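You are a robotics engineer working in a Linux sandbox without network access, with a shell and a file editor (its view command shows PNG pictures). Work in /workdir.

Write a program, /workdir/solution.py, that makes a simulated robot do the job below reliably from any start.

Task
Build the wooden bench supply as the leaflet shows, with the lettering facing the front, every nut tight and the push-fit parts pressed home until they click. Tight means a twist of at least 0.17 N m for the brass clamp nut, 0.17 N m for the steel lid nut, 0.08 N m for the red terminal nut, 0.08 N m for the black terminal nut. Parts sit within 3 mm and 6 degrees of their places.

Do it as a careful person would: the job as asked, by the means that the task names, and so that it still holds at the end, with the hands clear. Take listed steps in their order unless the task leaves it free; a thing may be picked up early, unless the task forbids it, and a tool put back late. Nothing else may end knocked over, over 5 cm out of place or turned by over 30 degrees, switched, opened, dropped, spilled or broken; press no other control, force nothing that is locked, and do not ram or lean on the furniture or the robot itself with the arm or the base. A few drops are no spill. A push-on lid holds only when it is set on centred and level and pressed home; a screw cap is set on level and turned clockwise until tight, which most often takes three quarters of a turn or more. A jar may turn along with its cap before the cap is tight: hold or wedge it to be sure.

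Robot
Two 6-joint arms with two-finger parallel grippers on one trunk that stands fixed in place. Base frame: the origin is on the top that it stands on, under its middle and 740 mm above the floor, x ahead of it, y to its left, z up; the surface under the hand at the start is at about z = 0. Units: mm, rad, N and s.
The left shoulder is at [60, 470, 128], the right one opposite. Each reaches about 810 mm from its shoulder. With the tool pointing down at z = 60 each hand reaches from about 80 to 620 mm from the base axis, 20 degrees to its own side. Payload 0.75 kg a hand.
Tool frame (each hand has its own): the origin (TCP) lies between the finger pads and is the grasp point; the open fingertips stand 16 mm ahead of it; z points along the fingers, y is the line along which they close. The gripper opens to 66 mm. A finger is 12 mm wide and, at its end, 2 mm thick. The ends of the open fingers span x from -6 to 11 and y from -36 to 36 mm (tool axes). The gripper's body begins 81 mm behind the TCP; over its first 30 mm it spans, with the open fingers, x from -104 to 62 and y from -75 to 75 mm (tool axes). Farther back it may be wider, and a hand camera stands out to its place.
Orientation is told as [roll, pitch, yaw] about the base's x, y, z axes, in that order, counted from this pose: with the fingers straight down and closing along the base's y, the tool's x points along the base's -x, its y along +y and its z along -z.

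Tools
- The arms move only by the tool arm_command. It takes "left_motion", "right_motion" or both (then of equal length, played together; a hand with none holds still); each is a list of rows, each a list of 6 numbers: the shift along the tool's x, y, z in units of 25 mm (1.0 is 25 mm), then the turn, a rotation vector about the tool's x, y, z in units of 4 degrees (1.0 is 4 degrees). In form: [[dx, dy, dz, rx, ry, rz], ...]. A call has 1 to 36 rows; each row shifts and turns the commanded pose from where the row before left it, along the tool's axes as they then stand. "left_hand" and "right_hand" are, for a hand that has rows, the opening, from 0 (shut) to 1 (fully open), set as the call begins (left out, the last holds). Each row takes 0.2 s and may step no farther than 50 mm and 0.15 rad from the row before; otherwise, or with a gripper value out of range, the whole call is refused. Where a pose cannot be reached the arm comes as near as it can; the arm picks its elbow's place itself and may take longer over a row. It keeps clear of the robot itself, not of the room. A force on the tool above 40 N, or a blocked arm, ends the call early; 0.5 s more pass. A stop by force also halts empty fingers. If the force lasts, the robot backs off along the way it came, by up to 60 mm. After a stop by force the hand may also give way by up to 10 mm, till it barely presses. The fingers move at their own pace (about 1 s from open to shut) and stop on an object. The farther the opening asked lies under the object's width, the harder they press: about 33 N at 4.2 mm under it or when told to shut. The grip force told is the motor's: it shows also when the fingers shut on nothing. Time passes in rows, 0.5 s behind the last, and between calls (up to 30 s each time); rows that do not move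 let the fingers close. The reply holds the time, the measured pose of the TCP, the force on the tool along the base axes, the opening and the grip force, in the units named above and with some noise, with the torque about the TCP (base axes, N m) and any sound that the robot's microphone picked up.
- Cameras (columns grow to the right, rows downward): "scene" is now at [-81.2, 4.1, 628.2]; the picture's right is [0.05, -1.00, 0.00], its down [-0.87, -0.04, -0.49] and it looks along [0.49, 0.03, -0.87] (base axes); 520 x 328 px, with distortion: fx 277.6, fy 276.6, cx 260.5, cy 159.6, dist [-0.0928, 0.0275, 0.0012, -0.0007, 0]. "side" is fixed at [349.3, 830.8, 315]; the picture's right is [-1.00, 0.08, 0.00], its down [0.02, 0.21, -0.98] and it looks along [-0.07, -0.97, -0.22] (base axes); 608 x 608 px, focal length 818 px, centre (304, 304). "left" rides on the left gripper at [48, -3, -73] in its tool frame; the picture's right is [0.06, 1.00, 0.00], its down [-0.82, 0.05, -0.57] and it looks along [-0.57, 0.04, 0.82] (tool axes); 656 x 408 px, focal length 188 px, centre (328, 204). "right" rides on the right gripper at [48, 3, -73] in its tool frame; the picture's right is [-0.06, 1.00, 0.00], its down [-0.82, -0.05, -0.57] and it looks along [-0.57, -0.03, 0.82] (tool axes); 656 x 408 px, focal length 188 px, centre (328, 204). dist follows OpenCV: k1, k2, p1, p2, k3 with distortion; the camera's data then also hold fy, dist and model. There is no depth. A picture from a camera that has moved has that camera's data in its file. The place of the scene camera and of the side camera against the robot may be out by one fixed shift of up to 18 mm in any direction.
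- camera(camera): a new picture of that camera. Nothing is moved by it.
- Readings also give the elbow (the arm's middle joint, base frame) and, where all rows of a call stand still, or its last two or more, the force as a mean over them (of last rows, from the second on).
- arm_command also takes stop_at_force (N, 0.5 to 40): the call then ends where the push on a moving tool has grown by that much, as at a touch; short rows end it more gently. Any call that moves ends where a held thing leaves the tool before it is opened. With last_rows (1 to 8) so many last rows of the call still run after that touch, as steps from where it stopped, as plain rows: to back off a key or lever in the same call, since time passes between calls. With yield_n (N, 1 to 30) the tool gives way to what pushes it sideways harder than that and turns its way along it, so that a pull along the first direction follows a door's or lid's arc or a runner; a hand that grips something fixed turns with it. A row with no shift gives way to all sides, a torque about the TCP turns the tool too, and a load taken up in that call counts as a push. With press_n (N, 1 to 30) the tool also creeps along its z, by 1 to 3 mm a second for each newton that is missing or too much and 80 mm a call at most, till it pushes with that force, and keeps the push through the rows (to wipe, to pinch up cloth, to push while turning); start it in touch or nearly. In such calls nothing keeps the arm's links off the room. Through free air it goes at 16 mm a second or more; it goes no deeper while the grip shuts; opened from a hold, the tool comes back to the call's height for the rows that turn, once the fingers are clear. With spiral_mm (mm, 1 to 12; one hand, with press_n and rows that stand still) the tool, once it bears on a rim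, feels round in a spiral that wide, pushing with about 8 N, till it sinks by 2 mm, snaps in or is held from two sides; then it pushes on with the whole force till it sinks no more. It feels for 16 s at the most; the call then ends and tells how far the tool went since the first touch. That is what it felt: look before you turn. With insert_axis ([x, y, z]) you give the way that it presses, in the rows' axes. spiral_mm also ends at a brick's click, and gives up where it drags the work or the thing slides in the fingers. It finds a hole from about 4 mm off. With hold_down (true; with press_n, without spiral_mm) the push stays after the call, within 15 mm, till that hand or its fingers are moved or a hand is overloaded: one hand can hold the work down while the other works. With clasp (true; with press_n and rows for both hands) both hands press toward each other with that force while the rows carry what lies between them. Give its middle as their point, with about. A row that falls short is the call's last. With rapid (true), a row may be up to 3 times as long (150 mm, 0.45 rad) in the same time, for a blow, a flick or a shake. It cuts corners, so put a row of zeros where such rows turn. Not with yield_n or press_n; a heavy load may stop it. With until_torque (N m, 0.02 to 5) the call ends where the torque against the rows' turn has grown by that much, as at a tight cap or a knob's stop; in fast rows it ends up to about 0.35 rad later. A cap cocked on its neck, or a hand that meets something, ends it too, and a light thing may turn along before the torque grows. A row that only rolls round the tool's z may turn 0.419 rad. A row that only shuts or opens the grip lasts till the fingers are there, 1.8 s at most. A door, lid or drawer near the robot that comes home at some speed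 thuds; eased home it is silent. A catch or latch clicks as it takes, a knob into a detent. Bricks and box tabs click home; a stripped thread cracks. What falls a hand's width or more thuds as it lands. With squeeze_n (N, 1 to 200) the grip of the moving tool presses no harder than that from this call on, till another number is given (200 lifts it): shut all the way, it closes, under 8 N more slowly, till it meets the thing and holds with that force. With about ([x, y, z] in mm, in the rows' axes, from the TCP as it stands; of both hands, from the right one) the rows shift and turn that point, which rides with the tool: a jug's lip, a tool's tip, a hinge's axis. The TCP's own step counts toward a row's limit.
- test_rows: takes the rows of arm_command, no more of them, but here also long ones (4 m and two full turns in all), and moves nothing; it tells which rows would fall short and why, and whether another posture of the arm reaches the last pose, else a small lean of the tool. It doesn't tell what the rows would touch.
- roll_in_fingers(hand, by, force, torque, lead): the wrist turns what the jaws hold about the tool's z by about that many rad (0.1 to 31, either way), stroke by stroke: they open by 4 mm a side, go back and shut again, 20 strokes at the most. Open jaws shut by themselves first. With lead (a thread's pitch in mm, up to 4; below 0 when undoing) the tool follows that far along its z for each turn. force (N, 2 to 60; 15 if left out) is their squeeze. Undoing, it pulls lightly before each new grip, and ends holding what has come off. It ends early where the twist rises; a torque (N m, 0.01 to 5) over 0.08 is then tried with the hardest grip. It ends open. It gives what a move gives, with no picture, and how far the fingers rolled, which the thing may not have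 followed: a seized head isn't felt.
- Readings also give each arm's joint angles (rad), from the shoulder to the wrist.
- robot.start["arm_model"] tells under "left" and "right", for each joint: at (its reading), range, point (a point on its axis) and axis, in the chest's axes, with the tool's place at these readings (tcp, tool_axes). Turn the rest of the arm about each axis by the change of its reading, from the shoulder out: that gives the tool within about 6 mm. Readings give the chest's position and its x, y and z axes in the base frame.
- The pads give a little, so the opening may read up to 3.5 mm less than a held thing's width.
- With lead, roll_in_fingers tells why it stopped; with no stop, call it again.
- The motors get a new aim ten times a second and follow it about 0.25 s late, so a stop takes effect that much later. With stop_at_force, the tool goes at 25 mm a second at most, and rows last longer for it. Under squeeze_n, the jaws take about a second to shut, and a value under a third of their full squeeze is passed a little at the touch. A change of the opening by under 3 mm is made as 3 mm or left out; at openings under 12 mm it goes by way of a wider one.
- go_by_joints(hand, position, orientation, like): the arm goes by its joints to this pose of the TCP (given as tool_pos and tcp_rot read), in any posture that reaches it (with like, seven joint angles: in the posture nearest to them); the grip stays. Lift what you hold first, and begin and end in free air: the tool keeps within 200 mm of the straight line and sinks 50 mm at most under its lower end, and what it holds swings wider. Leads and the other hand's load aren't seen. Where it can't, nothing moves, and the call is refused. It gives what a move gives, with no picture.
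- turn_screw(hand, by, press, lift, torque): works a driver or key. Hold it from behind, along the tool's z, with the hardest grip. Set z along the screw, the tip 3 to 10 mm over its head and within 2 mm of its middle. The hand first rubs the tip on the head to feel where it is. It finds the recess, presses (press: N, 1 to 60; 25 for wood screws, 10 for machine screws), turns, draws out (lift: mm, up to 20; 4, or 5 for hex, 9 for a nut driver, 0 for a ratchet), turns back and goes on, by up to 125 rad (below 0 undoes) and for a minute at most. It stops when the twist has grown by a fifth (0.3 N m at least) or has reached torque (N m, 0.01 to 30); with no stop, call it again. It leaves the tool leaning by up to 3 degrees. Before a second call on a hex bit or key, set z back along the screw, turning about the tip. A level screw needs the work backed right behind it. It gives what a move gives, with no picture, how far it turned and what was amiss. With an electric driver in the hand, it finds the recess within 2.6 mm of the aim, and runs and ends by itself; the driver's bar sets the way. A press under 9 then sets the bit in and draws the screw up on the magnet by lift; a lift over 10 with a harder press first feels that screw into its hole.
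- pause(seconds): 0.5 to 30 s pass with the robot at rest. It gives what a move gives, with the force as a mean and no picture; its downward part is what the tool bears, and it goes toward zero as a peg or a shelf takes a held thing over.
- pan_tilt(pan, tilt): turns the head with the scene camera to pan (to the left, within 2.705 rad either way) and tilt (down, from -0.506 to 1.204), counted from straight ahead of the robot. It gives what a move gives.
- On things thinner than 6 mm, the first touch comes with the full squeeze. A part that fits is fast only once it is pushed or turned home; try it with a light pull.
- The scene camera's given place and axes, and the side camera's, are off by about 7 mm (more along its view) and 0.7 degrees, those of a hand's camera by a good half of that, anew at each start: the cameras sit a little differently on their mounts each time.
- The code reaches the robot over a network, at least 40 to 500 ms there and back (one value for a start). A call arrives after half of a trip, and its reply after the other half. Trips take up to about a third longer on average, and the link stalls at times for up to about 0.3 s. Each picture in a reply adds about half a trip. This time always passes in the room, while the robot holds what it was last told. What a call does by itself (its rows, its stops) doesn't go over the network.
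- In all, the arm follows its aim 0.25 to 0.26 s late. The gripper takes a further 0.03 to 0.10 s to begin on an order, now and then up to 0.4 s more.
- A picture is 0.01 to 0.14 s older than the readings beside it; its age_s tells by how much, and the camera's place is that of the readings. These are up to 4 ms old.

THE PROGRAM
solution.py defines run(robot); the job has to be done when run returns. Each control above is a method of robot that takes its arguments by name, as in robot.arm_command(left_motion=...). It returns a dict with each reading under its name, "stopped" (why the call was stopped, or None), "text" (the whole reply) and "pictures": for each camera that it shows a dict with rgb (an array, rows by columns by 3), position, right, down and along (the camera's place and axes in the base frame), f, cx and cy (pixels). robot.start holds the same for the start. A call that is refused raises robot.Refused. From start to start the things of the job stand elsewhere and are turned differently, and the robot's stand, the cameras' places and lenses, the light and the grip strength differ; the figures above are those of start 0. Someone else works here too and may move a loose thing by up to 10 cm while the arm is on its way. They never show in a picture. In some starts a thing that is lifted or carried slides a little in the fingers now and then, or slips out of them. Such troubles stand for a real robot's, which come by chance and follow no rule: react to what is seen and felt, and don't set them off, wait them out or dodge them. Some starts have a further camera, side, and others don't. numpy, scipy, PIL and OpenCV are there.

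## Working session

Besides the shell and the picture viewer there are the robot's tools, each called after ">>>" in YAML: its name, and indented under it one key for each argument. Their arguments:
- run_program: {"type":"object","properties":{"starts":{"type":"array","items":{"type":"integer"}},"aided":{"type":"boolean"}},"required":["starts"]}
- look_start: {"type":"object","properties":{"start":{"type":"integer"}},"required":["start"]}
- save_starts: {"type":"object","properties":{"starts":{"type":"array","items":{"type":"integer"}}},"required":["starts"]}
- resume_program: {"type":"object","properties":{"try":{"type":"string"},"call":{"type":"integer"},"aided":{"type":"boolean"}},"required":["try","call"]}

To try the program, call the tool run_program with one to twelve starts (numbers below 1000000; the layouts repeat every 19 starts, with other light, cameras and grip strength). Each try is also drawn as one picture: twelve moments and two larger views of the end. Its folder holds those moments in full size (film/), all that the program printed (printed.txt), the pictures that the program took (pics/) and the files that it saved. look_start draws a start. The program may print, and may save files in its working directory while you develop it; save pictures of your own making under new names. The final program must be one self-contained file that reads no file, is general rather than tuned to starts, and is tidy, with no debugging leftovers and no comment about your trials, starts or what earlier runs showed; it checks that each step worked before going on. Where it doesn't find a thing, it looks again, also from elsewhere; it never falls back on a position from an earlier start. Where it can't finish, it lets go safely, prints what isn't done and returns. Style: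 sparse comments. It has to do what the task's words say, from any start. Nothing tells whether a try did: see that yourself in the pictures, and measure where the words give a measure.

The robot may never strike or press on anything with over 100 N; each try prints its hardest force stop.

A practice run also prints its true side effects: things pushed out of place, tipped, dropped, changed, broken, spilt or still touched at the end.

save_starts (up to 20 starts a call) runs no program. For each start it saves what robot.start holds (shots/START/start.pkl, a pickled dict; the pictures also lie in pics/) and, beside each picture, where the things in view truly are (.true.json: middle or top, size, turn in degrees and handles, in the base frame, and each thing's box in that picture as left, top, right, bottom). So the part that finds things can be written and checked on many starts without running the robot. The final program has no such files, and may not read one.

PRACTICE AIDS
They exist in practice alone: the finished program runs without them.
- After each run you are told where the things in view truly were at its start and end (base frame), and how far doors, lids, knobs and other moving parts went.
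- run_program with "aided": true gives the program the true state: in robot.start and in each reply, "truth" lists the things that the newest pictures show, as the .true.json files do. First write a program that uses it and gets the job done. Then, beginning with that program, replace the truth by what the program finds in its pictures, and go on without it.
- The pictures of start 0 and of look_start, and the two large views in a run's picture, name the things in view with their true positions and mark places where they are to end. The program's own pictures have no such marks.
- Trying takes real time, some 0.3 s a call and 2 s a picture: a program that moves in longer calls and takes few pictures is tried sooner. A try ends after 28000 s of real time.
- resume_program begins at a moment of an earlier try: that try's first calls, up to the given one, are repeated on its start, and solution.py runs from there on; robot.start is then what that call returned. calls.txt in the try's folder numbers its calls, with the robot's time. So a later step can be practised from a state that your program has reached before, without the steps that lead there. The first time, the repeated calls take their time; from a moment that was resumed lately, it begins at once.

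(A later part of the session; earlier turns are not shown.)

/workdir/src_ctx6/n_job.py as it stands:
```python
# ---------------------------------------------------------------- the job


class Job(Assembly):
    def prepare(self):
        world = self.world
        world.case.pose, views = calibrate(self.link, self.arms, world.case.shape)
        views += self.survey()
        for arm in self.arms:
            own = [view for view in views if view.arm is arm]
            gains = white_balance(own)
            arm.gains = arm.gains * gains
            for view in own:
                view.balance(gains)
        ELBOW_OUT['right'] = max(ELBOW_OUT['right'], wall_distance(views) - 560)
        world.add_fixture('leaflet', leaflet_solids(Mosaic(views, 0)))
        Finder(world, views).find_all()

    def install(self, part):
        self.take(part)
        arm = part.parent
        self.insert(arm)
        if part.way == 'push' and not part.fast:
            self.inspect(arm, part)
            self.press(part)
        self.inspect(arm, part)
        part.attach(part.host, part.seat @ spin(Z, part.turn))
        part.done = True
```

```bash
cd /workdir && ls && wc -l src/*.py && cat src/a_base.py src/g_arm.py
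```

```text
__pycache__
an1.py
an2.py
an3.py
ba0.py
build.py
cal.py
cal0.py
cols.py
cols2.py
dall.sh
data.py
det.py
dev.py
e1.py
e2.py
e3.py
e4.py
e5.py
e6.py
e7.py
e8.py
ed.py
fing0.py
fing1.py
fitall.py
fitcase.py
fitcase2.py
geo.py
jl.py
lint.py
m_old.txt
mont.py
nt.sh
off.py
pall.sh
pics
plan_all.py
plot.py
rd.py
rec.py
res.sh
runs
shots
show.py
solution.py
src
src_ctx5
src_ctx6
src_old
start0
t.py
tools_truth.py
tq.py
tq2.py
tq3.py
tq4.py
up.py
v
xdev.py
xlib.py
xskill.py
    82 src/a_base.py
    80 src/b_kin.py
   110 src/c_shape.py
   195 src/d_view.py
   145 src/e_models.py
   123 src/f_find.py
   219 src/g_arm.py
   113 src/h_calib.py
   135 src/i_kit.py
   108 src/j_world.py
   107 src/j_zfind.py
   240 src/k_plan.py
   283 src/l_hands.py
   195 src/m_seat.py
    91 src/n_job.py
  2226 total
"""Builds the wooden bench supply with two arms, guided by the hand cameras."""
import contextlib
import copy
import functools
import itertools

import cv2
import numpy as np
from scipy.optimize import least_squares
from scipy.spatial.transform import Rotation

DEG = np.pi / 180
X, Y, Z = np.eye(3)
DOWN = np.diag([-1.0, 1.0, -1.0])
norm = np.linalg.norm


def unit(v):
    return np.asarray(v, float) / max(norm(v), 1e-9)


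def rot(v):
    return cv2.Rodrigues(np.asarray(v, float))[0]


def rotvec(R):
    return Rotation.from_matrix(R[:3, :3]).as_rotvec()


def frame(p=(0, 0, 0), R=None):
    T = np.eye(4)
    T[:3, 3] = p
    if R is not None:
        T[:3, :3] = R[:3, :3]
    return T


def spin(axis, degrees):
    return frame(R=rot(np.asarray(axis, float) * degrees * DEG))


def shift(x=0.0, y=0.0, z=0.0):
    return frame((x, y, z))


def inv(T):
    return frame(-T[:3, :3].T @ T[:3, 3], T[:3, :3].T)


def apply(T, points):
    return np.asarray(points, float) @ T[:3, :3].T + T[:3, 3]


def nudge(T, d):
    """Shifts and turns a pose about its own origin, in the outer frame's axes."""
    return frame(T[:3, 3] + d[:3], rot(d[3:]) @ T[:3, :3])


def gap6(A, B):
    """The nudge that takes pose A to pose B."""
    return np.r_[B[:3, 3] - A[:3, 3], rotvec(B[:3, :3] @ A[:3, :3].T)]


def raised(T, mm):
    return shift(z=mm) @ T


def wrap(a, period=360.0):
    return (a + period / 2) % period - period / 2


def heading(v):
    return np.arctan2(v[1], v[0]) / DEG


def tilt_of(v, axis=Z):
    return np.arccos(np.clip(unit(v) @ unit(axis), -1, 1)) / DEG


def lean(a, b):
    """The least rotation that takes direction a to direction b."""
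    return rot(unit(np.cross(a, b)) * tilt_of(a, b) * DEG)
# ---------------------------------------------------------------- driving an arm

STIFFNESS = 200000.0


class Trouble(Exception):
    """A step did not work out."""


class Link:
    """The robot and its newest readings."""

    def __init__(self, robot):
        self.robot, self.reply, self.clicks = robot, robot.start, 0

    def call(self, control, **arguments):
        try:
            self.reply = getattr(self.robot, control)(**arguments)
        except self.robot.Refused as error:
            raise Trouble(f'{control} was refused: {error}')
        self.clicks += any(sound in self.reply['text'] for sound in ('click', 'snap'))
        return self.reply

    def picture(self, camera):
        return self.robot.camera(camera=camera)['pictures'][camera]


class Arm:
    """One arm. Its poses are true ones: the readings plus the calibrated joint offsets."""

    def __init__(self, link, hand):
        self.link, self.hand = link, hand
        self.offsets, self.mount, self.gains = np.zeros(6), np.eye(4), np.ones(3)
        self.camera = inv(self.read_pose()) @ View(link.reply['pictures'][hand]).pose
        self.aim, self.held, self.hold, self.width = self.reading(), None, None, 0.0
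        self.drags = []

    def get(self, name):
        return np.array(self.link.reply[f'{self.hand}_{name}'])

    def read_pose(self):
        return frame(self.get('tool_pos'), Rotation.from_euler('xyz', self.get('tcp_rot')).as_matrix() @ DOWN)

    def reading(self):
        q = joints(self.hand, self.read_pose())
        return np.delete(self.get('joint angles'), 2) if q is None else q

    @property
    def q(self):
        return self.reading() + self.offsets

    @property
    def pose(self):
        return forward(self.hand, self.q)

    @property
    def gap(self):
        return self.width if self.held else float(self.get('finger_gap'))

    def friction(self, q):
        """How far each motor's aim must lead before the joint follows; at the shoulder it grows with the load."""
        reach = UPPER * np.sin(q[1] + CRANK) + FORE / 2 * np.sin(q[1] + q[2])
        return np.array([4.0, 2.8 + 0.024 * abs(reach), 4.0, 2.0, 1.5, 4.0]) / 1000

    def solve(self, T):
        if slack(self.hand, T) < -0.2:
            raise Trouble(f'the {self.hand} arm cannot reach {T[:3, 3].round()}')
        return joints(self.hand, T)

    def send(self, rows, aim, **options):
        """One call of the arm; tells whether nothing stopped it, and raises Trouble if the held part is gone."""
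        stopped = self.link.call('arm_command', **{f'{self.hand}_motion': np.array(rows).tolist()}, **options)['stopped']
        self.aim = self.reading() if stopped else aim
        if self.held and self.get('finger_gap') < max(0.8 * self.width - 3, 0.5):
            part, self.held = self.held, None
            part.lose()
            raise Trouble(f'the {part.name} slipped out of the fingers')
        return not stopped

    def play(self, aims, **options):
        """Sends the motors through some joint aims, one row each; tells whether nothing stopped them."""
        aims = np.clip(aims, JOINT_LOW + 0.01, JOINT_HIGH - 0.01)
        aims = [q for a, b in zip([self.aim, *aims], aims) for q in self.leg(a, b, 48.0, 0.145)]
        for k in range(0, len(aims), 36):
            chain = [self.aim, *aims[k:k + 36]]
            poses = [forward(self.hand, q) for q in chain]
            steps = [inv(A) @ B for A, B in zip(poses, poses[1:])]
            if not self.send([[*(D[:3, 3] / 25), *(rotvec(D) / (4 * DEG))] for D in steps], chain[-1], **options):
                return False
        return True

    def follow(self, path, free=True, **options):
        """Takes the joints along a path, with each aim ahead by the joint's friction."""
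        last, lead, aims = self.q, self.aim - self.reading(), []
        way, friction = np.zeros(6), self.friction(path[-1])
        for q in path:
            moves = np.abs(q - last) > 0.0005 + 0.1 * friction
            way, last = np.where(moves, np.sign(q - last), way), np.where(moves, q, last)
            aims.append(last - self.offsets + np.where(way == 0, lead, way * friction))
        done = self.play(aims + aims[-1:], **options)
        if done and free:
            lead = self.aim - self.reading()
            self.aim -= np.where(way == 0, lead - np.clip(lead, -friction, friction), 0.8 * (lead - way * friction))
        return done

    def leg(self, start, goal, mm, rad):
        """Joint angles from start to goal, in steps that shift and turn the tool by no more than this."""
        count, excess = 1, 1.0
        while excess >= 1:
            count = int(np.ceil(count * excess))
            path = np.linspace(start, goal, count + 1)
            frames = [forward(self.hand, q) for q in path]
            steps = np.array([gap6(A, B) for A, B in zip(frames, frames[1:])])
            excess = max(norm(steps[:, :3], axis=1).max() / mm, norm(steps[:, 3:], axis=1).max() / rad,
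                         np.abs(path[1] - path[0]).max() / (1.2 * rad)) + 1e-6
        return list(path[1:])

    def joint_path(self, poses, pace):
        goals = [self.solve(T) for T in poses]
        return [q for a, b in zip([self.q, *goals], goals) for q in self.leg(a, b, pace, 0.12)]

    def move(self, *poses, pace=36.0, **options):
        """Goes through some poses, resting at each so that no corner is cut."""
        goals, path = [self.solve(T) for T in poses], []
        for a, b in zip([self.q, *goals], goals):
            path += [a, a][:len(path)] + self.leg(a, b, pace, 0.12)
        return self.follow(path, **options)

    def line(self, T, pace=8.0, **options):
        start = self.pose
        way = gap6(start, T)
        count = int(max(norm(way[:3]) / pace, norm(way[3:]) / 0.1)) + 1
        return self.follow([self.solve(nudge(start, way * (k + 1) / count)) for k in range(count)], **options)

    def settle(self, T, within=0.9):
        for _ in range(4):
            if norm(gap6(self.pose @ shift(z=12), T @ shift(z=12))[:3]) > within:
                self.follow([self.solve(T)])

    def fine_step(self, T, point):
        """The step of the shoulder and the wrist that brings a point of the tool and its heading to pose T."""
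        spot, q, which = shift(*point), self.q, [1, 3, 4, 5]
        for _ in range(2):
            here, J = forward(self.hand, q), jacobian(self.hand, q)[:, which]
            J = np.r_[J[:3] + np.cross(J[3:].T, here[:3, :3] @ point).T, J[5:]]
            q[which] += np.linalg.solve(J, gap6(here @ spot, T @ spot)[[0, 1, 2, 5]])
        return q - self.q, -1 / J[2, 0]

    def close_in(self, T, point=(0, 0, 12), above=0.0, within=0.4, tries=6):
        """Comes down to some height over a pose, on the arc along which the shoulder alone reaches it."""
        q = self.solve(T)
        per_mm = self.fine_step(T, point)[1] * np.eye(6)[1]
        for _ in range(3):
            self.follow(self.leg(self.q, q - per_mm * (above + 5), 4.0, 0.1))
            if np.abs(self.fine_step(T, point)[0][3:5]).max() < 0.015:
                break
        for k in range(tries):
            step = self.fine_step(T, point)[0] - per_mm * above
            aside, high = 215 * norm(step[3:5]), step[1] / per_mm[1]
            if aside < within * (1 + 0.1 * k) and -1.2 < high < 0.8:
                break
            step[1] *= not -1.2 < high < 0.8
            self.follow([self.q + step])
        return 215 * norm(self.fine_step(T, point)[0][3:5])

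    def dip(self, mm, newtons=0.0, wiggle=0.0, gap=None):
        """Lowers the tool by the shoulder alone, and on by what makes it push, while the wrist circles and twists by some mm."""
        J = jacobian(self.hand, self.q)
        lever = -J[2, 1]
        step = np.eye(6)[1] * (mm / lever + newtons * lever / STIFFNESS)
        path = [self.q + step * k for k in np.linspace(0, 1, min(int(abs(step[1] * lever) / 2), 6) + 2)[1:]]
        for k in range(1, 22 * (wiggle > 0)):
            size = wiggle * min(k / 11, 1, (21 - k) / 3)
            aside = np.linalg.solve(J[:2, 3:5], size * np.array([np.cos(k * 0.9), np.sin(k * 0.9)]))
            path.append(self.q + step + np.r_[0, 0, 0, aside, 0.02 * size * np.sin(k * 1.3)])
        if gap is None:
            return self.follow(path, free=False)
        return self.follow([self.q] + path, free=False, **{f'{self.hand}_hand': gap / 66})

    def relax(self):
        """Takes back whatever the motors push with."""
        rest = 0.3 * self.friction(self.q)
        self.play([self.reading() + np.clip(self.aim - self.reading(), -rest, rest)] * 2)

    def roll(self, to, pace=0.4, gap=None, still=0, **options):
        """Sets the grip, then turns the last joint alone to a clockwise angle; tells whether nothing stopped it."""
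        way = to - SIDE[self.hand] * self.aim[5]
        count = min(int(abs(way) / pace) + 1, 32)
        rows = [[0, 0, 0, 0, 0, way / count / (4 * DEG)]] * count
        rows += [[0] * 6] * still
        if gap is not None:
            rows, options[f'{self.hand}_hand'] = [[0] * 6] * 2 + rows, gap / 66
        return self.send(rows, np.r_[self.aim[:5], SIDE[self.hand] * to], **options)

    @property
    def rolled(self):
        return SIDE[self.hand] * self.reading()[5]

    @property
    def twist(self):
        """The clockwise torque that the last joint gives."""
        return -self.get('wrist_torque') @ self.read_pose()[:3, 2]

    def grip(self, gap, **options):
        self.play([self.aim], **{f'{self.hand}_hand': float(np.clip(gap / 66, 0, 1))}, **options)
        return float(self.get('finger_gap'))

    def look(self):
        view = View(self.link.picture(self.hand), self.gains)
        view.arm, view.gap = self, round(self.gap * 2) / 2
        view.reading = joints(self.hand, view.pose @ inv(self.camera))
        return self.locate(view)

    def locate(self, view):
        """Places a view by the present calibration and marks the fingers in it."""
        view.tool = forward(self.hand, view.reading + self.offsets)
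        view.pose = view.tool @ self.mount @ self.camera
        view.hide([(fingers(view.gap), view.tool)])
        return view
```

```bash
cd /workdir && cat src/m_seat.py src/n_job.py
```

```text
# ---------------------------------------------------------------- seating and fixing parts

PROBES = [(0, 0), (0, 0), *circle(0, 0, 1.4, 6), (0, 0), *circle(0, 0, 2.6, 9)]
EFFORTS = [(2, 0), (4, 0), (5, 1.2), (8, 2), (11, 2)]
PITCH, STROKES = 1.0, 26


class Assembly(Hands):
    """Bringing a held part onto its seat and fixing it there."""

    def observe(self, arm):
        view = arm.look()
        self.check_hold(arm, view)
        self.track(arm.held.host, [view], 1.5, search=False)

    @staticmethod
    def seat_pose(arm):
        """The tool's pose at which the held part sits on its seat."""
        return arm.held.seated @ inv(arm.held.local)

    def present(self, arm):
        """Brings the held part over its seat, with a first look at the work from a safe height."""
        part = arm.held
        self.park(self.other(arm))
        part.turn, = self.planner.seating(arm, part, arm.hold)[1] or (part.turn,)
        rise, views = part.entry + 16, []
        safe = self.world.case.top - apply(part.seated, part.shape.corners)[:, 2].min()
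        for height in (safe, rise) if safe > rise + 20 else (rise,):
            for view in self.look_beside(arm, self.seat_pose(arm), height):
                self.check_hold(arm, view)
                views.append(view)
            if views:
                self.track(self.world.case, views)
        views.append(self.look_down(arm, self.seat_pose(arm), rise))
        self.check_hold(arm, views[-1])
        self.track(part.host, views[-3 if part.name == 'lid' else -2:], search=len(views) == 1)

    def engage(self, arm):
        """Feels the held part into the mouth of its seat."""
        part = arm.held
        inside = part.entry - part.lead
        arm.line(raised(self.seat_pose(arm), part.entry + 9), 4.0)
        for k, probe in enumerate(PROBES):
            arm.close_in(shift(*probe, part.entry) @ self.seat_pose(arm), part.local[:3, 3], 3.0, 0.6, 7)
            arm.dip(np.clip(part.height - inside, 1, 9), 2)
            for mm, newtons, wiggle in ((0.5, 2.5, 2.5), (2, 5, 0), (2, 6, 2))[:3 if k % 3 == 1 else 2]:
                if part.height > inside:
                    arm.dip(mm, newtons, wiggle)
            if part.height < inside or k % 3 == 0:
                self.observe(arm)
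            if part.height < inside:
                return
            arm.dip(-5)
        raise Trouble(f'the {part.name} would not go in')

    def lower(self, arm):
        """Takes an engaged part down its guide, and eases it on where it sticks."""
        part, stalls = arm.held, 0
        while part.height > part.drop + 1.0 and stalls < len(EFFORTS):
            before = part.height
            if before > part.drop + 7 and stalls < 2:
                arm.line(raised(self.seat_pose(arm), max(before - 10, part.drop + 4)), 3.0, free=False)
                stalls = 1
            else:
                arm.dip(min(before - part.drop, 6), *EFFORTS[stalls])
            stalls = 0 if before - part.height > 4 else stalls + 1

    def push(self, arm, part, travel, most):
        """Pushes harder and harder, until the part clicks, the fingers slide or the force is at its limit."""
        clicks = self.link.clicks
        for newtons, wiggle in ((5, 0), (10, 0), (13, 1), (18, 0), (23, 0), (27, 0), (31, 0), (36, 0), (42, 0), (50, 0)):
            if self.link.clicks > clicks or arm.get('ft_force')[2] > most or travel() < -2:
                break
            if not arm.dip(np.clip(travel(), 0, 2 if newtons > 5 else 8), newtons, wiggle):
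                break
        part.fast = self.link.clicks > clicks

    def let_go(self, arm):
        part = arm.held
        self.release(arm, part.host)
        part.pose = raised(part.seated, 0 if part.fast or part.drop else max(part.height, 0))
        arm.line(raised(arm.pose, 30), 6.0)

    def press(self, part, most):
        """Presses a part down with the fingertips; returns the arm that did it."""
        options = [(g.cost + reach_cost(arm.hand, part.pose @ g.pose), arm, g) for arm in self.arms for g in press_grips(part)]
        plan = cheapest(options, lambda arm, g: self.planner.crowding(part, part.pose, g, g.width))[1]
        if not plan:
            raise Trouble(f'the {part.name} cannot be pressed')
        arm, grip = plan
        self.track(part.host, self.approach(arm, part, grip))
        arm.grip(grip.width)
        arm.line(raised(part.pose @ grip.pose, 8), 6.0)
        arm.close_in(part.pose @ grip.pose, within=0.8, tries=4)
        bottom = (part.seated @ grip.pose)[2, 3] - 3.5
        self.push(arm, part, lambda: max(arm.pose[2, 3] - bottom, 0), most)
        arm.relax()
        arm.line(raised(arm.pose, 30), 6.0)
        return arm

    def inspect(self, arm, part):
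        """Sees how a part lies on its host."""
        arm.grip(66)
        views = [arm.look()]
        self.track(part.host, views, 2.0, search=False)
        prior = belief((1.5, 1.5, 3), (2, 2, 0.1 if part.turns is ANY_TURN else 2))
        guesses = [raised(part.seated, z) for z in {0, 3, 7, round(part.height)}]
        fit = max((self.fit(part, views, prior, g, spans=(6, 3, 2)) for g in guesses), key=lambda f: f.score)
        part.pose = fit.pose
        return fit

    def secure(self, arm, part):
        """Presses a part that was let go, until it is heard or seen to be home."""
        for presses, (mm, degrees) in enumerate(((1.8, 2.4), (2.6, 4.5), (2.6, 4.5))):
            if part.fast:
                return
            self.inspect(arm, part)
            if not part.engaged:
                part.lose()
                raise Trouble(f'the {part.name} is not on its seat')
            _, high, turned = part.misfit(part.pose)
            if high < mm and turned < degrees and (part.way == 'set' or presses == 2):
                return
            if presses < 2:
                arm = self.press(part, (12 if part.way == 'set' else 29) + 8 * presses)
        if not part.fast:
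            raise Trouble(f'the {part.name} did not go home')

    def nut_height(self, arm, nut):
        """Looks at a nut that stands free on its stud."""
        view = arm.look()
        self.track(nut.host, [view], 2.0)
        guesses = [raised(nut.pose, dz) for dz in (0, 2, -2)]
        fits = [self.fit(nut, [view], belief((0.4, 0.4, 2.5), 0.3), nut.pose, g, (4, 2)) for g in guesses]
        nut.pose = max(fits, key=lambda f: f.score).pose
        height = nut.height
        nut.pose = raised(nut.seated, max(height, 0))
        return height

    def screw(self, arm, nut):
        """Runs an engaged nut down stroke by stroke, until it twice resists on its seat."""
        height, grip, resisted = nut.height, arm.hold, False
        askew = gap6(inv(grip.pose), nut.local)
        centred = norm(askew[:2]) < 1.3 and tilt_of(nut.pose[:3, 2], -arm.pose[:3, 2]) < 4
        for _ in range(STROKES):
            start = arm.rolled
            tight = centred and self.stroke(arm, nut, height)
            height -= PITCH * (arm.rolled - start) / (2 * np.pi)
            nut.attach(nut.host, raised(nut.seat, max(height, 0)))
            arm.held, centred = None, True
            arm.relax()
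            if tight:
                arm.grip(grip.width + 8)
                if resisted:
                    return arm.line(raised(arm.pose, 30), 6.0)
            arm.roll(-ROLL, gap=grip.width + 8)
            height = self.nut_height(arm, nut)
            resisted = tight and height < 1.8
            self.regrip(arm, nut, grip)
        raise Trouble(f'the {nut.name} did not come tight')

    def regrip(self, arm, nut, grip):
        T = nut.pose @ grip.pose
        T = T @ spin(Z, heading(T[:3, :3].T @ arm.pose[:3, 0]))
        if norm(gap6(arm.pose @ shift(z=12), T @ shift(z=12))[:3] * (1, 1, 0.5)) > 0.9 or tilt_of(T[:3, 2], arm.pose[:3, 2]) > 2:
            arm.close_in(T, within=0.5, tries=3)
        arm.held = nut
        nut.attach(arm)

    def stroke(self, arm, nut, height):
        """Turns a nut, slowly where it may meet its seat; tells whether it bore its torque with a margin."""
        quick = min(arm.rolled + (height - 0.9) / PITCH * 2 * np.pi, ROLL)
        arm.dip(0.5, 5, gap=0)
        free = arm.roll(max(quick, arm.rolled + 0.1), 0.2, still=2, until_torque=0.12)
        if free and height > 1.5:
            arm.drags.append(arm.twist)
        drag = np.median(arm.drags or [0.11])
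        while arm.rolled < ROLL - 0.35 and nut.misfit(nut.pose)[0] < 3:
            if (not free or arm.twist > drag + 0.07) and self.tighten(arm, nut, drag):
                return True
            free = arm.roll(min(arm.rolled + 1, ROLL), 0.06, until_torque=0.07)
        return False

    @staticmethod
    def tighten(arm, nut, drag):
        """Turns on in small steps while the twist beyond the wrist's own drag is short of the nut's torque."""
        arm.dip(0, 6)
        aim, most = arm.rolled + 0.02, 0.0
        for _ in range(5):
            aim += 0.04
            arm.roll(aim, 0.04, still=3)
            most = max(most, arm.twist - drag)
            if most > 1.2 * nut.torque + 0.05:
                break
        return most > nut.torque
# ---------------------------------------------------------------- the job

ATTEMPTS = 7


class Job(Assembly):
    def prepare(self):
        world = self.world
        world.case.pose, views = calibrate(self.link, self.arms, world.case.shape)
        views += self.survey()
        for arm in self.arms:
            own = [view for view in views if view.arm is arm]
            gains = white_balance(own)
            arm.gains = arm.gains * gains
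            for view in own:
                view.balance(gains)
        ELBOW_OUT['right'] = max(ELBOW_OUT['right'], wall_distance(views) - 560)
        world.add_fixture('leaflet', leaflet_solids(Mosaic(views, 0)))
        Finder(world, views).find_all()

    def fit_part(self, part):
        if part.local is None:
            self.find(part)
        clicks = self.link.clicks
        plan = part.engaged and part.way != 'push' and self.planner.direct(part)[1]
        if plan:
            arm, grip = plan
            self.track(part.host, self.approach(arm, part, grip))
            self.pick(arm, part, grip)
            part.turn = min(part.turns, key=lambda turn: abs(wrap(heading((inv(part.host.pose) @ part.pose)[:3, 0]) - turn)))
        else:
            if not any(arm.held for arm in self.arms):
                self.slide_case()
            arm = self.take(part)
            self.present(arm)
            clicks = self.link.clicks
            self.engage(arm)
        if part.way == 'screw':
            return self.screw(arm, part)
        part.fast = self.link.clicks > clicks
        if part.way == 'set':
            self.lower(arm)
        elif not part.fast:
            self.push(arm, part, lambda: part.height, 24)
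        self.let_go(arm)
        self.secure(arm, part)

    def back_off(self):
        for arm in self.arms:
            with contextlib.suppress(Trouble):
                if arm.pose[2, 3] < 150:
                    arm.relax()
                    arm.line(within_reach(arm.hand, raised(arm.pose, 40)), 6.0)

    def install(self, part):
        """Fits a part, and tries again from whatever state a mishap leaves."""
        for attempt in range(ATTEMPTS):
            try:
                if attempt % 3 == 2 and isinstance(part.parent, Arm):
                    self.stow(part.parent)
                self.fit_part(part)
                part.attach(part.host, part.seat @ spin(Z, part.turn))
                part.done = True
                return
            except Trouble as trouble:
                print(f'While fitting the {part.name}: {trouble}.')
                self.back_off()
        raise Trouble(f'the {part.name} could not be fitted')

    def finish(self):
        """Lays down what the hands still hold and takes them clear."""
        self.back_off()
        for arm in self.arms:
            with contextlib.suppress(Trouble):
                if arm.held:
                    self.stow(arm)
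                self.park(arm)
        left = [part.name for part in self.world.parts if not part.done]
        print('Not done: ' + ', '.join(left) + '.' if left else 'The bench supply is built.')


def run(robot):
    job = Job(robot)
    try:
        job.prepare()
        for part in job.world.parts:
            job.install(part)
    except Trouble as trouble:
        print(f'Stopped: {trouble}.')
    finally:
        job.finish()
```

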